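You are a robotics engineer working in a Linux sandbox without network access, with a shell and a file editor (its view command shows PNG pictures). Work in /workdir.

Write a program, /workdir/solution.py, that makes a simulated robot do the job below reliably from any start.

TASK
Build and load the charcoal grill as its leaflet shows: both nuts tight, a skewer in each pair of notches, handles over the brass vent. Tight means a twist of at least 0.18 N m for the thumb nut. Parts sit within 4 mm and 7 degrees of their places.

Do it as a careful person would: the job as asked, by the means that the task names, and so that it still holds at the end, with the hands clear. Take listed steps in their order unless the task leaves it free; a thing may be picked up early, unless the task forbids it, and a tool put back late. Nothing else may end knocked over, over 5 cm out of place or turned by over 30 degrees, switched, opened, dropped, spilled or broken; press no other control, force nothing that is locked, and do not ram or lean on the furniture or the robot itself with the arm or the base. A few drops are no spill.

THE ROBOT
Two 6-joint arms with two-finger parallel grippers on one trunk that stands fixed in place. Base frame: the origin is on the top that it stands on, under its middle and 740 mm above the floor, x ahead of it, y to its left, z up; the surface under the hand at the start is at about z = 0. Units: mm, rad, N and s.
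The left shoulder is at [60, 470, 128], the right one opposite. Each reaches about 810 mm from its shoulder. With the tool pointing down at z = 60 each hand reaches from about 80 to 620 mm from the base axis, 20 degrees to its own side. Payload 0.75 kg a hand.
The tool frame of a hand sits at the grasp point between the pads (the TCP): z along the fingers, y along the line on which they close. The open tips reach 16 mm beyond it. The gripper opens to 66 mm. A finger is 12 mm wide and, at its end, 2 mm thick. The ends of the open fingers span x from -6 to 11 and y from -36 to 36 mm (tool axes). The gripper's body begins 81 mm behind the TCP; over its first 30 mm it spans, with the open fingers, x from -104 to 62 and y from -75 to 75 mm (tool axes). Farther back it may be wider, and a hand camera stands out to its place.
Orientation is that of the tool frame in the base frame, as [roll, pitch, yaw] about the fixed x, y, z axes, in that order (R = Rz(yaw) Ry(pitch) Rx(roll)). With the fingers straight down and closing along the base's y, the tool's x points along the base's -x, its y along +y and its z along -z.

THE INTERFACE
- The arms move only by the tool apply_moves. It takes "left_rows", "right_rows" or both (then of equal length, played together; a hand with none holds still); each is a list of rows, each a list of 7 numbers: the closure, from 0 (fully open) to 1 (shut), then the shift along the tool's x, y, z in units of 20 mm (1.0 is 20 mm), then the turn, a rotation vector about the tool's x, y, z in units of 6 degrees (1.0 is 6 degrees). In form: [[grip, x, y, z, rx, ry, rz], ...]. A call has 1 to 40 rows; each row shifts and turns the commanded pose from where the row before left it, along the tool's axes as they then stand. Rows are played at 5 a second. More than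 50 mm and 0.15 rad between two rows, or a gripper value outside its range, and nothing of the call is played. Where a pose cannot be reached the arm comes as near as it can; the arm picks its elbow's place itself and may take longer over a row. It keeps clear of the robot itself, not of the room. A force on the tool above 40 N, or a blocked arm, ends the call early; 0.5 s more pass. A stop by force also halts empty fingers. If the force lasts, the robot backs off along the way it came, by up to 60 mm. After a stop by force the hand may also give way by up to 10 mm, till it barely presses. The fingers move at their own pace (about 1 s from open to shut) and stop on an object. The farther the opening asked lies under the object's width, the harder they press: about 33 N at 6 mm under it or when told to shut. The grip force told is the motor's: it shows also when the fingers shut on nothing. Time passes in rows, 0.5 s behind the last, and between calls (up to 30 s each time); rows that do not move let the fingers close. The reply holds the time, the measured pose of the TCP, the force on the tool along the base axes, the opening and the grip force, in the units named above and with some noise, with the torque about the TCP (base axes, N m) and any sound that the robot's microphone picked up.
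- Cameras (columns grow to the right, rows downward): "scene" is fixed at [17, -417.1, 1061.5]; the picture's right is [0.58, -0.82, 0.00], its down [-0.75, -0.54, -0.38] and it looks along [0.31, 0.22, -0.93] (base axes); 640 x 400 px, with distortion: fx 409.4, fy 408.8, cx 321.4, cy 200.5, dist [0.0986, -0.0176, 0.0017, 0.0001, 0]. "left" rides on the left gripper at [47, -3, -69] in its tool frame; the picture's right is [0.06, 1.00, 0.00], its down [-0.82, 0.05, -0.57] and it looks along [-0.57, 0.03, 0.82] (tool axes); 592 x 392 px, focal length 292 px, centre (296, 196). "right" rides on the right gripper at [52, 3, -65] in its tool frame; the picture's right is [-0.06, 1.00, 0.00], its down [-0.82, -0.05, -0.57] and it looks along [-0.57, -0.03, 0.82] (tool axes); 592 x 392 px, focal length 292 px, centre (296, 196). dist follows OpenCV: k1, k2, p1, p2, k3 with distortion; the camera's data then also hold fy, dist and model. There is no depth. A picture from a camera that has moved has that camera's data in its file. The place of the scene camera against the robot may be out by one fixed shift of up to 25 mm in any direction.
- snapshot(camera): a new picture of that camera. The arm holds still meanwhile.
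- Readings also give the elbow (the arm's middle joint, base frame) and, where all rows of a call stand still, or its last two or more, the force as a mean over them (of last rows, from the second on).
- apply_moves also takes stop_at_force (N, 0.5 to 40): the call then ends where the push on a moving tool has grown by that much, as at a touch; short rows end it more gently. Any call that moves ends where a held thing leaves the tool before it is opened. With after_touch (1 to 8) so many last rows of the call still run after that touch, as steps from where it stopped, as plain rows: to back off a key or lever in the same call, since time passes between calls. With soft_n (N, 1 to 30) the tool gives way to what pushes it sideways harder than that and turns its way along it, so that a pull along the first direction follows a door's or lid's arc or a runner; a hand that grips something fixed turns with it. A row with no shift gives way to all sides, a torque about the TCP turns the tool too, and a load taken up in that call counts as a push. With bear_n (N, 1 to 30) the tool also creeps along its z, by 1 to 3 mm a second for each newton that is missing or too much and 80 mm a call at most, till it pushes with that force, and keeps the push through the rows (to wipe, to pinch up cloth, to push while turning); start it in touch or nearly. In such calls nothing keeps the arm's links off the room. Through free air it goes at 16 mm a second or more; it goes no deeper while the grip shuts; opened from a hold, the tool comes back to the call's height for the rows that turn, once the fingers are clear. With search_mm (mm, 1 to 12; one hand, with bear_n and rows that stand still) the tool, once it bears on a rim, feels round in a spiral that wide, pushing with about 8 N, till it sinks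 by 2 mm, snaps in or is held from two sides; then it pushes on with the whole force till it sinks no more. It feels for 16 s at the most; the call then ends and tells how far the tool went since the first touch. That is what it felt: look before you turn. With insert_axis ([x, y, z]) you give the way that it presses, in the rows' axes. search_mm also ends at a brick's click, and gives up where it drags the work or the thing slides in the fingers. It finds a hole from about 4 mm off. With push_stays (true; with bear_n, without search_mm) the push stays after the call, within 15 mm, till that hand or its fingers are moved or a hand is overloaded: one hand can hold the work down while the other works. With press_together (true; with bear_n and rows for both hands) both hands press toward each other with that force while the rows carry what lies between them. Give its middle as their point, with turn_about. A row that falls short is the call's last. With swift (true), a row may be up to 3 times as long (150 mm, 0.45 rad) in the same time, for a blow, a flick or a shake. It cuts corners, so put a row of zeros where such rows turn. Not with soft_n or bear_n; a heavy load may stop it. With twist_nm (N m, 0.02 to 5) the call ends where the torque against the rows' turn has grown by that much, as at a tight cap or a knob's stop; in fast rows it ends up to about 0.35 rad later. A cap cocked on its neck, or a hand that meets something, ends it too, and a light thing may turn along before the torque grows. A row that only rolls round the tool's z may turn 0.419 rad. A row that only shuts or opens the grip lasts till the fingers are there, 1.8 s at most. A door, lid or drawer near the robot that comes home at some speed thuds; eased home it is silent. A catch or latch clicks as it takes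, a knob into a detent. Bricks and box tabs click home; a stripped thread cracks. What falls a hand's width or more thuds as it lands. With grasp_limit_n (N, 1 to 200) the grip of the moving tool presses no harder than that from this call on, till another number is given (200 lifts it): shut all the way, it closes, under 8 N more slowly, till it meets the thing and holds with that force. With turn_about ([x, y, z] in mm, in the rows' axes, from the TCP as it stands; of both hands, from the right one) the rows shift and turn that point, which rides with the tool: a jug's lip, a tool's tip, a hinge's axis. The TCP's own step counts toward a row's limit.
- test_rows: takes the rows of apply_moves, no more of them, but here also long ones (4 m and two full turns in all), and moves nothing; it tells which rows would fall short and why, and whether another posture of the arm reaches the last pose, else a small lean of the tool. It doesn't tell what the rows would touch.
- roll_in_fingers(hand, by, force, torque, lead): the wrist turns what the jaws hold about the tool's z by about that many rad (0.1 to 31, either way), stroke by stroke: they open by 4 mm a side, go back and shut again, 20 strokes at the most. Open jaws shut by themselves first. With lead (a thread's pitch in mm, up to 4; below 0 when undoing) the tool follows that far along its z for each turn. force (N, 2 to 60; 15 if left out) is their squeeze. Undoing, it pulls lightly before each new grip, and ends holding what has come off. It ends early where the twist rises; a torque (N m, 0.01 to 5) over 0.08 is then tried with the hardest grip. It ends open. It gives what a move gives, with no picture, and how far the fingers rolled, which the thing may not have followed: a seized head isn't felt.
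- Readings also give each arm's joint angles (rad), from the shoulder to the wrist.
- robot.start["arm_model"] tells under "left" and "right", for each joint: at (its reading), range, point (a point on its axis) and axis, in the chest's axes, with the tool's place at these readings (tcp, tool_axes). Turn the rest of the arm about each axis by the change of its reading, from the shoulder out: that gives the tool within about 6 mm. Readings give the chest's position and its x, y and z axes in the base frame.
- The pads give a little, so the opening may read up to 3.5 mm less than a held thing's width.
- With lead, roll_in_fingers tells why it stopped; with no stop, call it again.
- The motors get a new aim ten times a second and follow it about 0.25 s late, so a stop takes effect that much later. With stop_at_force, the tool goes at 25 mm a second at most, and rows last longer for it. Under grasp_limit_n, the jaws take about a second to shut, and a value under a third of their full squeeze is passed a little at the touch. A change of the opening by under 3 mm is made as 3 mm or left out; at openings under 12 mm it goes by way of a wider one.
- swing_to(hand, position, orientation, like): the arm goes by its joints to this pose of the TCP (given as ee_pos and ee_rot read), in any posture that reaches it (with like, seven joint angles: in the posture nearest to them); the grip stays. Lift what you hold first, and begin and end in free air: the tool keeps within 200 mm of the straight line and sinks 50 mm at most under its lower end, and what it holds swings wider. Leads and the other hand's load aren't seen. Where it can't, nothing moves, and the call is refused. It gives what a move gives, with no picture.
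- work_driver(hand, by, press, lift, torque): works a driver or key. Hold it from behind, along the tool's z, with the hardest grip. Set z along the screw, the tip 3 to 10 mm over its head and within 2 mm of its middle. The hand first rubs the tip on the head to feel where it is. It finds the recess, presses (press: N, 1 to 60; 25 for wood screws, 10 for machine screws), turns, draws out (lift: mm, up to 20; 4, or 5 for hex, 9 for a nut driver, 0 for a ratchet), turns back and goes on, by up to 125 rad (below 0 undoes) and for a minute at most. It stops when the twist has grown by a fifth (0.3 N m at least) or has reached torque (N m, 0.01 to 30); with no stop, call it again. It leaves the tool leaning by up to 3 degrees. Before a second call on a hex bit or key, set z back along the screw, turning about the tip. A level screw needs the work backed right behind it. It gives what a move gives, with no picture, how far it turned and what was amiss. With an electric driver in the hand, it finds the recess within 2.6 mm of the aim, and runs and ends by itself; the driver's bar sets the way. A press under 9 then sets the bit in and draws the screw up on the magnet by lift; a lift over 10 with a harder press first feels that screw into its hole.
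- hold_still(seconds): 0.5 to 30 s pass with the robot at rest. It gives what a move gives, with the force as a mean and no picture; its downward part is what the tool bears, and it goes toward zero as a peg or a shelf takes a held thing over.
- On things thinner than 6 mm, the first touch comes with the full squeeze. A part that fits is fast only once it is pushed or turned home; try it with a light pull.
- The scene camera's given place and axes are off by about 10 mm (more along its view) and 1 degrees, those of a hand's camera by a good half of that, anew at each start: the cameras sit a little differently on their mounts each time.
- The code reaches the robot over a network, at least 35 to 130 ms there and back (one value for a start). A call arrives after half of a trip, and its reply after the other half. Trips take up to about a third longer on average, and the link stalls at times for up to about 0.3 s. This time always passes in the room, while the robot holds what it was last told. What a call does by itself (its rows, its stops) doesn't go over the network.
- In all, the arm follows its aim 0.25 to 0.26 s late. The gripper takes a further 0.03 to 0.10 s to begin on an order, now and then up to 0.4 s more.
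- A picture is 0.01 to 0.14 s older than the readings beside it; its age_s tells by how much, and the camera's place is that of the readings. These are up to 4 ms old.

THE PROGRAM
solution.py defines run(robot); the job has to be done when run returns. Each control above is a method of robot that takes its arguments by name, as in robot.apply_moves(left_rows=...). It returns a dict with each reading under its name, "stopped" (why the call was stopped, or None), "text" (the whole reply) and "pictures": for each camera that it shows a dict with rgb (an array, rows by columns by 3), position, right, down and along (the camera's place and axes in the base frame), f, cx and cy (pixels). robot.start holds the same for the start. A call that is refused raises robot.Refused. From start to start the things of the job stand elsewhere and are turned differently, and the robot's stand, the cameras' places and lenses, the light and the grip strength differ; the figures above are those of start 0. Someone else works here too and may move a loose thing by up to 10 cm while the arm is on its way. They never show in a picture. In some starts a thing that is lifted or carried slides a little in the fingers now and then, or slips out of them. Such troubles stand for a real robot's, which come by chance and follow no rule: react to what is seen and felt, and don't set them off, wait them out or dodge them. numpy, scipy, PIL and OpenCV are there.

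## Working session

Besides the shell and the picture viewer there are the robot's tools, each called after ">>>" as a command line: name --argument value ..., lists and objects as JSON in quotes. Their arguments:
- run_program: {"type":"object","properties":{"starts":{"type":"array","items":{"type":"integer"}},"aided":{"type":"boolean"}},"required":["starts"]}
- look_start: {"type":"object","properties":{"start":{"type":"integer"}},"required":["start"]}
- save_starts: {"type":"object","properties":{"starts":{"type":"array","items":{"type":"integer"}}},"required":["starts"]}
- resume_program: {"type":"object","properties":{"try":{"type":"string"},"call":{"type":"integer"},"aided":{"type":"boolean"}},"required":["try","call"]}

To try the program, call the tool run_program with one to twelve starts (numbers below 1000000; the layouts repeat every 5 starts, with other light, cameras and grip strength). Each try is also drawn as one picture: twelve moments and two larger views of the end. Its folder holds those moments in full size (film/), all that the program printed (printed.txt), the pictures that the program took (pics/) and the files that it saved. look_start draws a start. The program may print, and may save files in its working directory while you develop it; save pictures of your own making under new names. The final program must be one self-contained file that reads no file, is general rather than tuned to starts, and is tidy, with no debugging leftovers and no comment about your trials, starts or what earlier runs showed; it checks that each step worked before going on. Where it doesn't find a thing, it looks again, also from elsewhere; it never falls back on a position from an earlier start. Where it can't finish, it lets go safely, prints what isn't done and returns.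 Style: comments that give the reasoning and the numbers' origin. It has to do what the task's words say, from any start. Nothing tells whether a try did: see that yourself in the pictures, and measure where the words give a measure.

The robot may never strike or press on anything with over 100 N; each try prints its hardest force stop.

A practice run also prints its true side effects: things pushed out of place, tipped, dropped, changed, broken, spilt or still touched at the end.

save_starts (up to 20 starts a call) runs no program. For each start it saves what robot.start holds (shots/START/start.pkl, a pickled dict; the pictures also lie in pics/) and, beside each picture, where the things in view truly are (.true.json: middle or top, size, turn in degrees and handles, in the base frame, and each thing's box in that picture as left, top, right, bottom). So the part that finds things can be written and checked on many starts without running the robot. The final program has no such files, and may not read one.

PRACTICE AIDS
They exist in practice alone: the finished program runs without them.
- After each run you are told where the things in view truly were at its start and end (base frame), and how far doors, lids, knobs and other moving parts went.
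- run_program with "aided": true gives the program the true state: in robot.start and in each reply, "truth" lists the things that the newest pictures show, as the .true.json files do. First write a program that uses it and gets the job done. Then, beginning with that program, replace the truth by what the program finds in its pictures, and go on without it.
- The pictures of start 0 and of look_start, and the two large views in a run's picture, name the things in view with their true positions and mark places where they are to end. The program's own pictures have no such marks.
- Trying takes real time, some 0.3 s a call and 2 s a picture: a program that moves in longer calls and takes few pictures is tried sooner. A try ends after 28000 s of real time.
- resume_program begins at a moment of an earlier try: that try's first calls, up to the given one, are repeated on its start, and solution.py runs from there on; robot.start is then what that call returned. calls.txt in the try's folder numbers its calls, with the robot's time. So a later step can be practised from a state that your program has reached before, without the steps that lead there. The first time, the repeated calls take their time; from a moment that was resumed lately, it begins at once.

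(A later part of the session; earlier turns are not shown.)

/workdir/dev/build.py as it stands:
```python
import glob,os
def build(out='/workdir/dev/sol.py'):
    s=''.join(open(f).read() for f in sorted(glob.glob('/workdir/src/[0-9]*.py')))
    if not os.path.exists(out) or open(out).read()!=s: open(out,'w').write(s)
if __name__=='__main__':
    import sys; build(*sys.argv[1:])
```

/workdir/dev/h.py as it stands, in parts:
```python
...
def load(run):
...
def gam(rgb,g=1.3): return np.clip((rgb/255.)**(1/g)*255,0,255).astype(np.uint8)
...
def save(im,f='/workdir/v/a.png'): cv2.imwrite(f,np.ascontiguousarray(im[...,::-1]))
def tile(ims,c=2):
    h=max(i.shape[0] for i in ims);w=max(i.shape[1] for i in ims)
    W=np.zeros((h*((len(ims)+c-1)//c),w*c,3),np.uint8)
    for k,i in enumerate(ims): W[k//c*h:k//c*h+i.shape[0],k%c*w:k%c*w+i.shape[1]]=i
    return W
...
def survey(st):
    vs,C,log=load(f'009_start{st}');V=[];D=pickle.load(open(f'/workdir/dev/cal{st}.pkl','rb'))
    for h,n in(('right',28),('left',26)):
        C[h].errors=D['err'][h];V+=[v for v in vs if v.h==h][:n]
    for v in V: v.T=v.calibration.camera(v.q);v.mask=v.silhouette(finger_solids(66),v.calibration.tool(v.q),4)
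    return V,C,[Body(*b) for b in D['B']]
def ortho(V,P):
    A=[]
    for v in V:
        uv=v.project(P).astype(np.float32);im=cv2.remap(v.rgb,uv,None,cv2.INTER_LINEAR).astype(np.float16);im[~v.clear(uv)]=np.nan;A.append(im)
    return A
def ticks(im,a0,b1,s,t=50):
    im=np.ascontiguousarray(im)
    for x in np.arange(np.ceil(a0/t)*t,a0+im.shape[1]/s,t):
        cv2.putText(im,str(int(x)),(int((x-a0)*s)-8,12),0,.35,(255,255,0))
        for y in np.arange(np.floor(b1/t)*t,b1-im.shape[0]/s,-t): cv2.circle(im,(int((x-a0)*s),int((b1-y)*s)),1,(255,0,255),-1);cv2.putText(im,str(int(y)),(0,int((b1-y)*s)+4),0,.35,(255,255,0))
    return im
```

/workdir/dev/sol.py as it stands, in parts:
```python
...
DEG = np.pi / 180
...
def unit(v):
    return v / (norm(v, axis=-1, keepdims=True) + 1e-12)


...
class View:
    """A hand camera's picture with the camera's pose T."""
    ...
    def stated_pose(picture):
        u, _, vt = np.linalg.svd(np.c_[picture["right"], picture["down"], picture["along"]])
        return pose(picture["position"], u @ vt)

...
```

View /workdir/v/a.png

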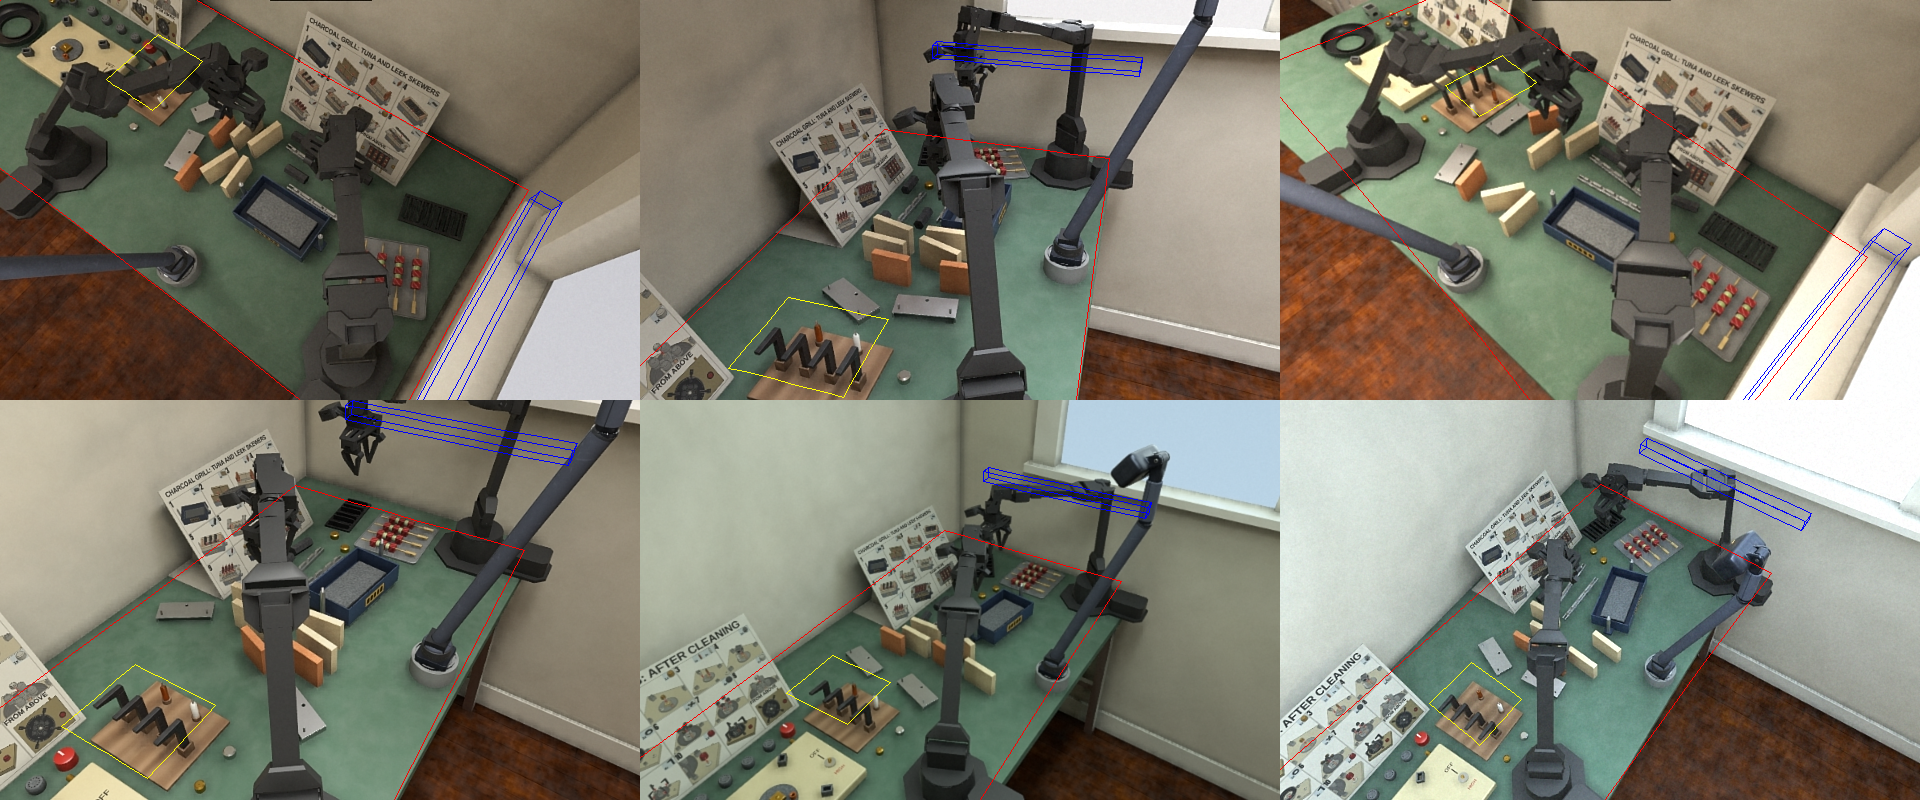

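```bash
cd /workdir && cat > dev/t9.py <<'E'
from h import *
def ray(s,u,v):
    j=json.load(open(f'/workdir/shots/{s}/pics/000_scene.json'));T=View.stated_pose(j);K=np.array([[j['f'],0,j['cx']],[0,j.get('fy',j['f']),j['cy']],[0,0,1]])
    return T[:3,3],T[:3,:3]@unit(np.r_[cv2.undistortPoints(np.array([[[u,v]]],float),K,np.array(j.get('dist',[0]*5),float))[0,0],1])
def tri(L):
    A=0;b=0
    for l in L: p,d=ray(*l);M=np.eye(3)-np.outer(d,d);A=A+M;b=b+M@p
    return np.linalg.solve(A,b)
P=tri([(0,527,203),(16,552,183),(14,384,63),(8,365,24)]);print(P,tri([(5,177,324),(7,163,285),(8,198,295),(16,213,88)]),tri([(0,307,12),(5,131,118),(7,149,100),(14,213,144),(8,212,122),(16,341,31)]))
for l,z in [((0,527,203),P[2]),((0,402,398),P[2]),((16,552,183),P[2]),((16,403,398),P[2]),((0,517,178),0),((0,385,390),0)]:
    p,d=ray(*l);print(p+d*(z-p[2])/d[2])
E
cd dev; python t9.py; cat ../runs/005_start5/printed.txt | cut -c1-200 | head -12; python - <<'E'
import pickle
log=pickle.load(open('/workdir/runs/005_start5/log.pkl','rb'))
for n,kw,o in log:
    if o.get('stopped'): print(o['right_ee_pos'],o['right_ee_rot'],o['right_elbow'],o['right_joint angles'],[l for l in o['text'].split('\n') if not l.startswith(('left','right','chest','time'))])
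E
```

```text
[ 397.56 -506.01  458.53] [386.93 398.21 120.3 ] [628.71  80.98 330.19]
[ 400.6  -536.3   458.53]
[  53.07 -520.04  458.53]
[ 417.29 -477.67  458.53]
[  53.46 -512.17  458.53]
[ 746.65 -572.6     0.  ]
[  71.44 -558.62    0.  ]
left cmd [300. 250. 280.] err [ 0.5 -0.2 -1.5] [-0.09  0.4  -0.09] [4.1, -4.0, 2.5] None 2.6 []
3 case [ 248.56 -140.    221.7 ]
5 case [ 186.38 -140.    210.94]
7 case l [235.  -60.  161.8]
9 case r [ 235.  -220.   161.8]
11 case r [ 248.   -266.04  165.89]
13 post [ 248.   -295.32  135.17]
17 case l [ 248.   -119.    180.88]
21 rest [ 347.   -240.     65.02]
23 rest [ 332.   -194.    112.72]
27 rest [ 409.05 -170.     68.41]
31 rest end [ 339.   -263.83   61.  ]
[238.8, -242.2, 140.3] [3.063, 0.117, -2.259] [48.1, -483.1, 432.9] [0.848, -0.253, 0.0, 2.147, 0.091, 1.136, -0.073] ['the right upper arm leant on something, up to 45 N', 'hardest press of base, trunk or arm so far: 42 N', 'stops so far: 1', 'stopped in row 10 (right hand): the arm was blocked; the commanded pose is now the measured one']
[229.4, -250.2, 112.1] [3.056, 0.11, -2.265] [48.1, -483.1, 432.9] [0.85, -0.255, 0.0, 2.25, 0.103, 1.042, -0.079] ['the right upper arm leant on something, up to 72 N', 'hardest press of base, trunk or arm so far: 71 N', 'stops so far: 2, the hardest at 95 N', 'stopped in row 3 (right hand): the force on the tool passed its limit at 95 N (the readings are from after the stop); the commanded pose is now the measured one']
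[416.1, -261.4, 33.1] [-2.763, 0.438, 2.656] [200.0, -335.1, 364.0] [0.77, 0.494, 0.0, 1.651, -0.532, 1.302, 1.564] ['hardest press of base, trunk or arm so far: 71 N', 'stops so far: 3, the hardest at 95 N', 'stopped in row 5 (right hand): the force on the tool passed its limit at 48 N (the readings are from after the stop); the commanded pose is now the measured one']
[273.9, -509.2, 150.0] [-2.81, 0.326, 2.768] [-38.0, -493.0, 417.0] [0.236, -0.531, 0.0, 2.4, -0.483, 1.243, 0.815] ['the right upper arm leant on something, up to 33 N', 'hardest press of base, trunk or arm so far: 71 N', 'stops so far: 4, the hardest at 95 N', 'stopped in row 7 (right hand): the arm was blocked (upper arm on something outside); the commanded pose is now the measured one']
[302.9, -549.9, 140.3] [3.002, 0.023, -2.18] [57.0, -468.9, 433.9] [-0.361, -0.206, 0.0, 2.103, 0.056, 1.375, -1.339] ['the right forearm leant on something, up to 22 N', 'hardest press of base, trunk or arm so far: 71 N', 'stops so far: 5, the hardest at 95 N', 'stopped in row 15 (right hand): the arm was blocked; the commanded pose is now the measured one']
[301.6, -547.7, 142.1] [2.993, 0.026, -2.183] [56.0, -469.1, 434.1] [-0.36, -0.209, 0.0, 2.1, 0.063, 1.388, -1.335] ['the right forearm leant on something, up to 12 N', 'hardest press of base, trunk or arm so far: 71 N', 'stops so far: 6, the hardest at 95 N', 'stopped in row 2 (right hand): the arm was blocked (forearm on something outside); the commanded pose is now the measured one']
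[177.9, -369.9, 80.4] [3.122, -0.367, -2.797] [37.1, -484.9, 433.0] [0.574, -0.288, 0.0, 2.443, 0.105, 1.34, 0.192] ['the right upper arm leant on something, up to 47 N', 'hardest press of base, trunk or arm so far: 71 N', 'stops so far: 7, the hardest at 95 N', 'stopped in row 8 (right hand): the arm was blocked (upper arm on something outside); the commanded pose is now the measured one']
[160.0, -338.4, 62.9] [-2.583, -0.189, 2.231] [93.1, -442.1, 430.9] [0.7, -0.052, 0.0, 2.361, 0.185, 1.398, 1.471] ['the right upper arm leant on something, up to 28 N', 'hardest press of base, trunk or arm so far: 71 N', 'stops so far: 8, the hardest at 95 N', 'stopped in row 14 (right hand): the force on the tool passed its limit at 53 N (the readings are from after the stop); the commanded pose is now the measured one']
```

```bash
cd /workdir && cat > dev/t8.py <<'E'
from h import *
import warnings;warnings.simplefilter('ignore')
ims=[]
V,C,B=survey(21)
def med(V,P,a0,b1,s): return ticks(gam(np.nan_to_num(np.nanmedian(ortho(V,P),0)).astype(float)),a0,b1,s)
X,Y=np.meshgrid(np.arange(0,780,1.5),np.arange(560,-660,-1.5));a=med(V,np.dstack([X,Y,X*0]),0,560,1/1.5)
Y,S=np.meshgrid(np.arange(-250,50,2.),np.arange(20,200,2.));R=[]
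def sc(p):
    A=np.array(ortho(V[:28],np.dstack([p[0]+S*np.sin(p[1]*DEG)+(Y+100)*p[2]*DEG,Y,S*np.cos(p[1]*DEG)])),np.float32).mean(3);A/=np.nanmean(A,(1,2),keepdims=True);return np.nanmean(np.nanstd(A,0))
from scipy.optimize import minimize
p=min(itertools.product(range(520,580,10),(15,20,25,30,35),[0.]),key=sc);p=minimize(sc,p,method='Nelder-Mead',options=dict(maxfev=80,initial_simplex=np.vstack([p,p+np.eye(3)*2]))).x;print(p)
Y,S=np.meshgrid(np.arange(-400,200,1.),np.arange(350,-30,-1.));b=med(V,np.dstack([p[0]+S*np.sin(p[1]*DEG)+(Y+100)*p[2]*DEG,Y,S*np.cos(p[1]*DEG)]),-400,350,1)
X,Y=np.meshgrid(np.arange(300,500,1),np.arange(480,340,-1.));c=tile([med(V[28:],np.dstack([X,Y,X*0+z]),300,480,1) for z in range(10,130,13)],3)
save(np.hstack([a,tile([b,c],1)[:a.shape[0]]]))
E
cd dev; python t8.py
```

```text
[546.09  30.23  -4.43]
```

View /workdir/v/a.png

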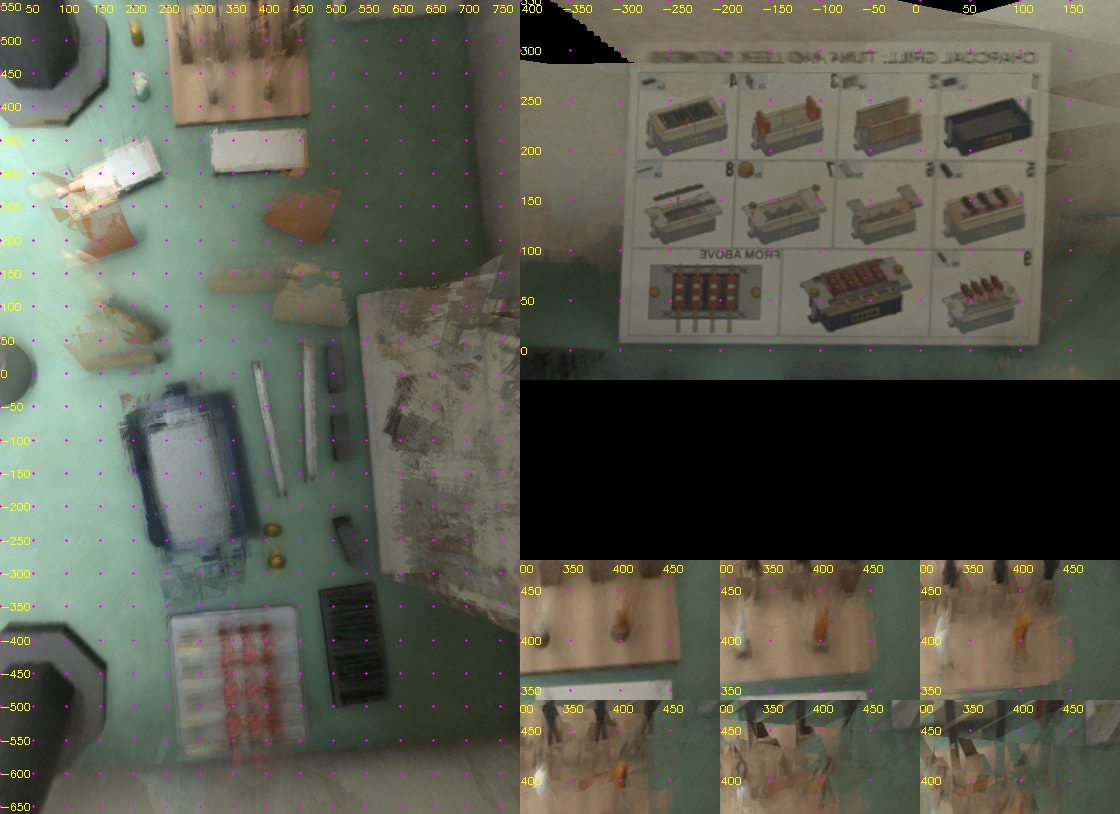

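```bash
cd /workdir && ls && ls src dev && wc -l src/*.py && cat src/10_geo.py src/20_parts.py
```

```text
dev
pics
runs
shots
solution.py
src
start0
v
dev:
__pycache__
armfit.py
ba.py
ba1.pkl
ba2.pkl
ba2.py
ba3.py
ba4.py
base.py
build.py
c2.py
c3.py
c4.py
c5.py
c6.py
cal20.pkl
cal21.pkl
cal22.pkl
cal23.pkl
cal24.pkl
cal5.pkl
close.py
closeup_run.py
data.py
exp1.py
fing.pkl
geo.py
h.py
kin.py
mont.py
o1.txt
o2.txt
sect.py
sfm.py
sol.py
survey2.py
sv.pkl
t1.py
t2.py
t3.py
t4.py
t5.py
t6.py
t7.py
t8.py
t9.py
t_sift.py
tomo.py

src:
10_geo.py
20_parts.py
30_kin.py
40_view.py
  135 src/10_geo.py
   70 src/20_parts.py
   97 src/30_kin.py
  216 src/40_view.py
  518 total
import itertools

import cv2
import numpy as np
from scipy.spatial import ConvexHull
from scipy.spatial.transform import Rotation

DEG = np.pi / 180
norm = np.linalg.norm


# ---------------------------------------------------------------- geometry
# A pose is a 4 x 4 matrix in mm. A step is a shift and a rotation vector.

def pose(p=(0, 0, 0), R=np.eye(3)):
    T = np.eye(4)
    T[:3, 3], T[:3, :3] = p, R
    return T


def inv(T):
    return pose(-T[:3, :3].T @ T[:3, 3], T[:3, :3].T)


def carry(T, points):
    return np.asarray(points, float) @ T[:3, :3].T + T[:3, 3]


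def shift(x=0, y=0, z=0):
    return pose((x, y, z))


def turn(x=0, y=0, z=0):
    return pose(R=cv2.Rodrigues(np.array([x, y, z], float))[0])


def flat(x, y, z=0, yaw=0):
    return shift(x, y, z) @ turn(z=yaw)


def step(d):
    return shift(*d[:3]) @ turn(*d[3:])


def between(A, B):
    """The step, in A's axes, that leads from pose A to pose B."""
    T = inv(A) @ B
    return np.r_[T[:3, 3], Rotation.from_matrix(T[:3, :3]).as_rotvec()]


def yaw_of(T):
    return np.arctan2(T[1, 0], T[0, 0])


def unit(v):
    return v / (norm(v, axis=-1, keepdims=True) + 1e-12)


def box(x0, x1, y0, y1, z0, z1):
    return np.array(list(itertools.product((x0, x1), (y0, y1), (z0, z1))), float)


def loft(*layers):
    """Corners of a solid through level rectangles (x0, x1, y0, y1, z)."""
    return np.vstack([box(*layer, layer[4])[::2] for layer in layers])


def lathe(x, y, *rings, sides=16):
    """Corners of an upright round solid through rings (radius, z)."""
    angles = np.arange(sides) * 2 * np.pi / sides
    return np.array([[x + r * np.cos(a), y + r * np.sin(a), z] for r, z in rings for a in angles])


class Shape:
    """A union of convex solids, with points sampled along its true edges."""

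    def __init__(self, solids, spacing=3.0):
        self.solids = solids
        self.planes, self.spheres, samples = [], [], []
        for k, corners in enumerate(solids):
            hull = ConvexHull(corners)
            faces = hull.equations
            self.planes.append(np.unique(faces.round(5), axis=0))
            self.spheres.append(self.sphere(corners))
            for a, neighbours in enumerate(hull.neighbors):
                for j, b in enumerate(neighbours):
                    if b < a or faces[a, :3] @ faces[b, :3] > 0.9999:
                        continue
                    p, q = corners[np.delete(hull.simplices[a], j)]
                    n = max(1, round(norm(q - p) / spacing))
                    samples += [[*(p + (q - p) * t), *unit(q - p), *faces[a, :3], *faces[b, :3], k]
                                for t in (np.arange(n) + 0.5) / n]
        samples = np.array(samples)
        points, _, left, right, owner = np.split(samples, [3, 6, 9, 12], axis=1)
        # An edge is false where another solid covers it or continues one of its faces.
        for k, planes in enumerate(self.planes):
            for probe in (points + 0.3 * left - 0.1 * right, points + 0.3 * right - 0.1 * left):
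                covered = (probe @ planes[:, :3].T + planes[:, 3] < 0.02).all(1)
                owner[covered & (owner[:, 0] != k)] = -1
        self.points, self.along, self.left, self.right, _ = np.split(
            samples[owner[:, 0] >= 0], [3, 6, 9, 12], axis=1)
        # Facets of a round surface show only where they form its outline.
        self.smooth = (self.left * self.right).sum(1) > 0.8
        self.corners = np.vstack(solids)
        self.centre, self.radius = self.sphere(self.corners)

    @staticmethod
    def sphere(corners):
        centre = (corners.min(0) + corners.max(0)) / 2
        return centre, norm(corners - centre, axis=1).max()

    def hides(self, eye, points, margin):
        """Which of the points (own frame) lie behind the shape, grown by margin."""
        length = norm(points - eye, axis=1)
        rays = (points - eye) / length[:, None]

        def near(centre, radius):
            t = rays @ (centre - eye)
            return (norm(centre - eye) ** 2 - t * t < (radius + margin) ** 2) & (t - radius < length)

        hidden = np.zeros(len(points), bool)
        if near(self.centre, self.radius).any():
            for planes, sphere in zip(self.planes, self.spheres):
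                i = np.nonzero(near(*sphere) & ~hidden)[0]
                if len(i):
                    slope = rays[i] @ planes[:, :3].T + 1e-12
                    t = -(planes[:, :3] @ eye + planes[:, 3] - margin) / slope
                    enter = np.where(slope < 0, t, 0).max(1)
                    leave = np.where(slope > 0, t, 1e9).min(1)
                    hidden[i] = (enter < leave - 0.1) & (enter < length[i] - 0.6 - 3 * max(margin, 0))
        return hidden

    def distance(self, points):
        """A lower bound on each point's distance from the shape; below 0 inside."""
        return np.min([(points @ p[:, :3].T + p[:, 3]).max(1) for p in self.planes], axis=0)


# ---------------------------------------------------------------- the kit
# Sizes are those of the kit's parts, in mm. Each part's frame lies under its middle.

def case_solids():
    solids = [box(-110.5, 110.5, -65.5, 65.5, 12, FLOOR),
              loft((-87.7, 87.7, -42.7, 42.7, FLOOR), (-87.7, 87.7, -42.7, 42.7, HEARTH - 2.2),
                   (-86.2, 86.2, -41.2, 41.2, HEARTH))]
    for s in (-1, 1):
        solids += [loft(*[(-110.5, 110.5, s * 65.5, s * y, z) for y, z in ((62.5, 12), (62.5, 61.5), (63.8, RIM))]),
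                   loft(*[(s * 110.5, s * x, -65.5, 65.5, z) for x, z in ((107.5, 12), (107.5, 61.5), (108.8, RIM))]),
                   box(s * 110.5, s * 136, -13.6, 13.6, 12, 21),
                   lathe(s * STUD_X, 0, (6.05, 21), (6.05, BRICK_TOP)),
                   lathe(s * STUD_X, 0, (2.5, BRICK_TOP), (2.5, STUD_TOP), sides=12)]
    return solids


def grate_solids():
    solids = []
    for s in (-1, 1):
        solids += [box(-86.5, 86.5, s * 34, s * 41.5, 0, 8), box(s * 79, s * 86.5, -34, 34, 0, 8)]
        solids += [box(s * x - 1.75, s * x + 1.75, -34, 34, 0, 18) for x in (17.5, 37.5, 72.5)]
        solids += [box(s * x - 2.75, s * x + 2.75, -34, 34, 0, 8) for x in (5.5, 27.5, 49.5, 60.5)]
    return solids


def log_solids():
    section = ((15, 13), (-15, 13), (7.5, 0), (-7.5, 0), (7.5, 26), (-7.5, 26))
    return [np.array([[x, y, z] for x in (-34.7, 34.7) for y, z in section])]


def clamp_solids():
    """Length along x; the hole lies toward -y and the pins toward +y."""
    solids = [box(-66.3, 66.3, -27.5, 27.5, 12, 15)]
    for s in (-1, 1):
        solids += [box(s * 63.3, s * 66.3, -27.5, 27.5, 0, 12),
                   lathe(s * PIN_Y, 15.5, (2.5, 15), (2.5, 25.5), (1.7, 27), sides=12)]
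    return solids


def rest_solids():
    solids = [box(-88, 88, -7, 7, 0, 12)]
    solids += [box(s * 88, s * 104, t * 3.4, t * 7, 0, 12) for s in (-1, 1) for t in (-1, 1)]
    gaps = (-90, *NOTCHES, 90)
    return solids + [loft((a + 3, b - 3, -3, 3, 12), (a + 8, b - 8, -3, 3, 20)) for a, b in zip(gaps, gaps[1:])]


def skewer_solids():
    """The frame lies under the middle cube; the handle points toward -x."""
    def rod(radius, x0, x1):
        return lathe(0, 10.5, (radius, x0), (radius, x1), sides=12)[:, [2, 0, 1]]

    return ([box(x - 8.75, x + 8.75, -10.6, 10.6, 0.5, 20.5) for x in (-28.5, 0, 28.5)]
            + [rod(8.7, -20, 20), rod(2, -69, 69), box(-99, -69, -4.5, 4.5, 9, 12)])


FLOOR, HEARTH, RIM, BRICK_TOP, STUD_TOP = 17.5, 41.5, 63.5, 95.5, 107.5
STUD_X, PIN_Y, NOTCHES = 125, 54, (-63, -21, 21, 63)
SHAPES = {
    "case": Shape(case_solids(), 4),
    "long brick": Shape([box(-53, 53, -9, 9, 0, 78)]),
    "short brick": Shape([box(-43, 43, -9, 9, 0, 78)]),
    "grate": Shape(grate_solids(), 5),
    "log": Shape(log_solids()),
    "clamp": Shape(clamp_solids()),
    "nut": Shape([lathe(0, 0, (12.8, 0), (12.8, 13), (10.2, 16), sides=32)]),
    "rest": Shape(rest_solids()),
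    "skewer": Shape(skewer_solids()),
}
```

```bash
cd /workdir && cat src/30_kin.py src/40_view.py
```

```text
# ---------------------------------------------------------------- arm geometry
# Six joints: waist, shoulder, elbow, forearm roll, wrist pitch, wrist roll. The link
# lengths are those of the robot's arm model. Poses here are relative to the shoulder.

UPPER_ARM, FOREARM, HAND = np.array([60.0, 0, 300]), 300.0, 200.0
DOWN = turn(y=np.pi)


def links(q):
    """The frames of upper arm, forearm, forearm roll, wrist and tool."""
    upper = turn(z=q[0]) @ turn(y=q[1])
    fore = upper @ shift(*UPPER_ARM) @ turn(y=q[2])
    roll = fore @ turn(z=q[3])
    wrist = roll @ shift(z=FOREARM) @ turn(y=q[4])
    return upper, fore, roll, wrist, wrist @ shift(z=HAND) @ turn(z=q[5])


def joints(T):
    """Joint angles of a tool pose, with the elbow up; out of reach the arm is stretched."""
    wrist = T[:3, 3] - HAND * T[:3, 2]
    a, b, d = norm(UPPER_ARM), FOREARM, norm(wrist)
    kink = np.arctan2(UPPER_ARM[0], UPPER_ARM[2])
    waist = np.arctan2(wrist[1], wrist[0])
    shoulder = (np.arctan2(norm(wrist[:2]), wrist[2]) - kink
                - np.arccos(np.clip((a * a + d * d - b * b) / (2 * a * d), -1, 1)))
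    elbow = np.pi + kink - np.arccos(np.clip((a * a + b * b - d * d) / (2 * a * b), -1, 1))
    M = inv(turn(z=waist) @ turn(y=shoulder + elbow)) @ T
    return np.array([waist, shoulder, elbow, np.arctan2(M[1, 2], M[0, 2]),
                     np.arccos(np.clip(M[2, 2], -1, 1)), np.arctan2(M[2, 1], -M[2, 0])])


def weight_torques(q, load=0.0):
    """Gravity's torque on each joint in N m, from rough link masses and a load in kg."""
    upper, fore, roll, wrist, tool = links(q)
    masses = [(0.79, carry(upper, 0.68 * UPPER_ARM)), (0.33, carry(fore, (0, 0, 120))),
              (0.41, carry(roll, (0, 0, 240))), (0.12, carry(wrist, (0, 0, 45))),
              (0.62, carry(tool, (-20, 0, -110))), (load, tool[:3, 3])]
    torques = np.zeros(6)
    for j, (frame, column) in enumerate(((upper, 1), (fore, 1), (roll, 2), (wrist, 1), (tool, 2))):
        lever = sum(kg * (centre - frame[:3, 3]) for kg, centre in masses[j:])
        torques[j + 1] = 0.00981 * (lever[0] * frame[1, column] - lever[1] * frame[0, column])
    return torques


class Calibration:
    """Maps an arm's readings to where its tool and camera truly are.

    The unknowns are six joint zeros, the stand's pose, the camera's pose on its mount and
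    how far each joint bends per N m. SPREAD is their size before anything is seen, after
    the tolerances stated for the robot.
    """

    SPREAD = np.r_[[0.04] * 6, [6] * 3, [0.008] * 3, [5] * 3, [0.012] * 3, [0.004] * 6]

    def __init__(self, shoulder, mount):
        self.shoulder, self.mount = shoulder, mount
        self.errors = np.zeros(len(self.SPREAD))

    def read_joints(self, reading):
        return joints(inv(self.shoulder) @ reading)

    def read_pose(self, q):
        return self.shoulder @ links(q)[-1]

    def bend(self, q, errors):
        return errors[:6] + errors[18:24] * weight_torques(q)

    def tool(self, q, change=0):
        errors = self.errors + change
        return self.shoulder @ step(errors[6:12]) @ links(q + self.bend(q, errors))[-1]

    def camera_in_tool(self, change=0):
        return self.mount @ step((self.errors + change)[12:18])

    def camera(self, q, change=0):
        return self.tool(q, change) @ self.camera_in_tool(change)

    def camera_slopes(self, q):
        """The camera's step per unit of each unknown."""
        here = self.camera(q)
        changes = np.diag(self.SPREAD * 0.01)
        return np.array([between(here, self.camera(q, c)) / c.sum() for c in changes]).T

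    def joints_for(self, T):
        """The joint readings at which the tool truly has pose T."""
        q = joints(inv(self.shoulder @ step(self.errors[6:12])) @ T)
        return q - self.bend(q - self.bend(q, self.errors), self.errors)


def finger_solids(opening):
    """Both fingers in the tool frame: a tapering blade on a round root."""
    blade = np.vstack([box(-1.5, 8.5, 0, 1.5, 16, 16)[::2],
                       [[-23, 4.5, -60], [29, 4.5, -60], [24.5, 33.5, -60], [-23, 33.5, -60]]])
    root = box(0, 26, 11, 45, -75, -44)
    return [(solid + (0, opening / 2, 0)) * (1, s, 1) for solid in (blade, root) for s in (-1, 1)]


# ---------------------------------------------------------------- measuring in pictures

FIXED = np.array([1e-3] * 3 + [1e-6] * 3)
RESTING = np.array([20, 20, 0.02, 2e-4, 2e-4, 0.3])  # free to slide and turn on its support


class Body:
    """One thing of the kit and where it is believed to be."""

    def __init__(self, kind, T):
        self.kind, self.shape, self.T = kind, SHAPES[kind], T


class View:
    """A hand camera's picture with the camera's pose T."""

    def __init__(self, picture, calibration):
        self.rgb, self.f = np.asarray(picture["rgb"]), picture["f"]
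        self.centre = np.array([picture["cx"] - 0.5, picture["cy"]])  # in array indices
        self.calibration = calibration
        self.q = calibration.read_joints(self.stated_pose(picture) @ inv(calibration.mount))
        self.T = calibration.camera(self.q)
        self.image = cv2.GaussianBlur(self.rgb.astype(np.float32), (0, 0), 0.7)
        self.mask = np.zeros(self.rgb.shape[:2], np.uint8)

    @staticmethod
    def stated_pose(picture):
        u, _, vt = np.linalg.svd(np.c_[picture["right"], picture["down"], picture["along"]])
        return pose(picture["position"], u @ vt)

    def pixels(self, seen):
        return seen[..., :2] / np.maximum(seen[..., 2:], 1) * self.f + self.centre

    def project(self, points):
        return self.pixels(carry(inv(self.T), points))

    def clear(self, uv, border=3, mask=None):
        """Which pixels lie in the picture and are not masked."""
        mask = self.mask if mask is None else mask
        ok = ((uv > border) & (uv < np.array(mask.shape[::-1]) - 1 - border)).all(-1)
        column, row = uv[ok].round().astype(int).T
        ok[ok] = mask[row, column] == 0
        return ok

    def silhouette(self, solids, T, grow):
        mask = np.zeros_like(self.mask)
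        for corners in solids:
            seen = carry(inv(self.T) @ T, corners)
            ahead, behind = seen[seen[:, 2] > 5], seen[seen[:, 2] <= 5]
            if len(ahead):
                cuts = [a + (b - a) * (a[2] - 5) / (a[2] - b[2]) for a in ahead for b in behind]
                outline = self.pixels(np.vstack([ahead, *cuts])).round().astype(np.int32)
                cv2.fillConvexPoly(mask, cv2.convexHull(outline), 1)
        return cv2.dilate(mask, np.ones((2 * grow + 1,) * 2, np.uint8))

    def visible(self, body, scene):
        """Indices of the body's edge points that this picture should show."""
        shape, eye = body.shape, carry(inv(body.T), self.T[:3, 3])
        rays = unit(shape.points - eye)
        left, right = (rays * shape.left).sum(1) < 0, (rays * shape.right).sum(1) < 0
        seen = carry(inv(self.T) @ body.T, shape.points)
        i = np.nonzero(np.where(shape.smooth, left != right, left | right) & (seen[:, 2] > 25)
                       & (np.abs((rays * shape.along).sum(1)) < 0.97) & self.clear(self.pixels(seen)))[0]
        if len(i):
            i = i[~shape.hides(eye, shape.points[i], -0.05)]
        for other in scene:
            if len(i) and other is not body:
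                back = inv(other.T)
                i = i[~other.shape.hides(carry(back, self.T[:3, 3]), carry(back @ body.T, shape.points[i]), 0.3)]
        return i


class Edges:
    """What a picture shows across a body's expected edges, to `reach` pixels either side."""

    def __init__(self, view, body, index, reach):
        self.reach, self.index = reach, index
        M = inv(view.T) @ body.T
        points = body.shape.points[index]
        seen = carry(M, points)
        uv = view.pixels(seen)
        along = unit(view.pixels(carry(M, points + 0.2 * body.shape.along[index])) - uv)
        across = np.c_[-along[:, 1], along[:, 0]]

        # Contrast in half-pixel steps, averaged over three lines side by side.
        line = uv[:, None] + 0.5 * np.arange(-2 * reach - 1, 2 * reach + 2)[:, None] * across[:, None]
        colour = sum(cv2.remap(view.image, (line + k * along[:, None]).astype(np.float32), None,
                               cv2.INTER_LINEAR, borderMode=cv2.BORDER_REPLICATE) for k in (-1.5, 0, 1.5)) / 3
        change = norm(colour[:, 2:] - colour[:, :-2], axis=2) * view.clear(line[:, 1:-1], 1)
        # Dividing by the root of the brightness evens out dark and bright parts.
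        self.contrast = 4.6 * change / np.sqrt(colour[:, 1:-1].mean(2) + 6)

        # Peaks above the grain, placed to a fraction of a pixel by a parabola.
        a, b, c = change[:, :-2], change[:, 1:-1], change[:, 2:]
        peak = (b >= a) & (b > c) & (a > 0) & (c > 0) & (self.contrast[:, 1:-1] > 2.5)
        place = np.arange(1, 4 * reach) + 0.5 * (a - c) / np.minimum(a - 2 * b + c, -1e-6)
        self.offsets = np.where(peak, place / 2 - reach, 0)
        self.strength = peak * np.minimum(self.contrast[:, 1:-1] / 15, 1)

        # How far each point moves across its edge per step of the body or of the camera.
        slope = np.c_[across, -(across * seen[:, :2]).sum(1) / seen[:, 2]] * view.f / seen[:, 2:]
        self.by_camera = -np.c_[slope, np.cross(seen, slope)]
        slope = slope @ M[:3, :3]
        self.by_body = np.c_[slope, np.cross(points, slope)]

    def match(self, expected, width):
        """Each point's best peak near the expected offset, and a weight for it."""
        weights = self.strength / (1 + ((self.offsets.T - expected).T / width) ** 2) ** 2
        rows, best = np.arange(len(weights)), weights.argmax(1)
        return self.offsets[rows, best], weights[rows, best]


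COARSE_TO_FINE = ((7, 3.0), (4, 1.5), (3, 0.7))  # search reach and match width in pixels
STEADY = np.array([0.3] * 3 + [0.001] * 3)  # what a calibrated camera pose may still be off by


def fit(views, scene, free, landmarks=(), calibrations=(), slack=STEADY, stages=COARSE_TO_FINE):
    """Adjusts poses till the bodies' edges lie on those in the pictures.

    `free` maps a body to how far it may be off, in its own axes. Landmarks stay put and
    steady the cameras, each of which may differ by `slack` from its calibrated pose. The
    calibrations given are refined along with the bodies.
    """
    spreads = [*free.values(), *[c.SPREAD for c in calibrations]]
    ends = np.cumsum([0] + [len(s) for s in spreads])
    slot = {item: slice(a, b) for item, a, b in zip([*free, *calibrations], ends, ends[1:])}
    stiffness = 1 / np.concatenate([[], *spreads]) ** 2
    anchors = {body: body.T for body in free}
    shown = [[(b, view.visible(b, scene)) for b in [*free, *landmarks]] for view in views]
    for reach, width in stages:
        drift = np.concatenate([[], *[between(anchors[b], b.T) for b in free], *[c.errors for c in calibrations]])
        terms = []
        for view, bodies in zip(views, shown):
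            # Each view's unknowns are the shared ones followed by its own camera step.
            tie = np.c_[np.zeros((6, ends[-1])), np.eye(6)]
            if view.calibration in calibrations:
                tie[:, slot[view.calibration]] = -view.calibration.camera_slopes(view.q)
            terms.append((tie / slack[:, None], between(view.T, view.calibration.camera(view.q)) / slack,
                          [(b, Edges(view, b, i, reach)) for b, i in bodies if len(i)]))
        shared, own = np.zeros(ends[-1]), np.zeros((len(views), 6))
        for _ in range(5):
            H, g, blocks = np.diag(stiffness), -stiffness * drift, []
            for (tie, gap, seen), camera_step in zip(terms, own):
                A, b = tie.T @ tie, tie.T @ gap
                for body, edges in seen:
                    columns, J = np.arange(ends[-1], ends[-1] + 6), edges.by_camera
                    if body in free:
                        columns, J = np.r_[slot[body], columns], np.c_[edges.by_body, J]
                    offsets, weights = edges.match(J @ np.r_[shared, camera_step][columns], width)
                    A[np.ix_(columns, columns)] += J.T * weights @ J
                    b[columns] += J.T @ (weights * offsets)
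                block = np.linalg.solve(A[-6:, -6:], np.c_[A[-6:, :-6], b[-6:]])
                H += A[:-6, :-6] - A[:-6, -6:] @ block[:, :-1]
                g += b[:-6] - A[:-6, -6:] @ block[:, -1]
                blocks.append(block)
            shared = np.linalg.solve(H, g)
            own = [block[:, -1] - block[:, :-1] @ shared for block in blocks]
        for view, camera_step in zip(views, own):
            view.T = view.T @ step(camera_step)
        for body in free:
            body.T = body.T @ step(shared[slot[body]])
        for calibration in calibrations:
            calibration.errors = calibration.errors + shared[slot[calibration]]


def support(views, scene, body):
    """The share of the body's expected edge points that the pictures show, and their number."""
    found = []
    for view in views:
        index = view.visible(body, scene)
        if len(index):
            found.extend(Edges(view, body, index, 3).match(0, 1.5)[1] > 0.17)
    return (np.mean(found) if found else 0.0), len(found)


def calibrate_by_features(views, calibrations):
    """A first calibration that needs no known thing: rays to matching spots must meet."""
    sift, features = cv2.SIFT_create(500, contrastThreshold=0.02), []
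    for view in views:
        spots, codes = sift.detectAndCompute(cv2.convertScaleAbs(16 * np.sqrt(view.image.mean(2))), 1 - view.mask)
        if len(spots) > 1:
            uv = np.array([s.pt for s in spots])
            rays = unit(np.c_[(uv - view.centre) / view.f, np.ones(len(uv))])
            features.append((views.index(view), rays, np.sqrt(codes / codes.sum(1, keepdims=True))))
    pairs = []
    for (a, rays_a, codes_a), (b, rays_b, codes_b) in itertools.combinations(features, 2):
        unlike = 1 - codes_a @ codes_b.T
        best, ranked = unlike.argmin(1), np.partition(unlike, 1, axis=1)
        good = (ranked[:, 0] < 0.55 * ranked[:, 1]) & (unlike.argmin(0)[best] == np.arange(len(best)))
        pairs += [[a, b, *rays_a[k], *rays_b[best[k]]] for k in np.nonzero(good)[0]]
    pairs = np.array(pairs).reshape(-1, 8)
    first, second = pairs[:, :2].astype(int).T

    def misses(errors):
        change = dict(zip(calibrations, errors.reshape(len(calibrations), -1)))
        T = np.array([v.calibration.camera(v.q, change[v.calibration]) for v in views])
        ray_a = np.einsum("nij,nj->ni", T[first, :3, :3], pairs[:, 2:5])
        ray_b = np.einsum("nij,nj->ni", T[second, :3, :3], pairs[:, 5:8])
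        baseline = T[second, :3, 3] - T[first, :3, 3]
        plane_a, plane_b = np.cross(baseline, ray_a), np.cross(baseline, ray_b)
        return views[0].f * (plane_a * ray_b).sum(1) / np.sqrt((plane_a ** 2 + plane_b ** 2).sum(1) + 1e-9)

    spread = np.tile(Calibration.SPREAD, len(calibrations))
    x = np.zeros(len(spread))
    for width in (30, 20, 10, 5, 3, 2, 1.5, 1, 1, 1):
        miss = misses(x * spread)
        if width in (30, 5, 1.5):
            J = np.array([(misses((x + 0.01 * d) * spread) - miss) / 0.01 for d in np.eye(len(x))]).T
        weights = 1 / (width + miss ** 2 / width) ** 2
        x -= np.linalg.solve(J.T * weights @ J + np.eye(len(x)), J.T @ (weights * miss) + x)
    for calibration, change in zip(calibrations, (x * spread).reshape(len(calibrations), -1)):
        calibration.errors = calibration.errors + change
    for view in views:
        view.T = view.calibration.camera(view.q)
```

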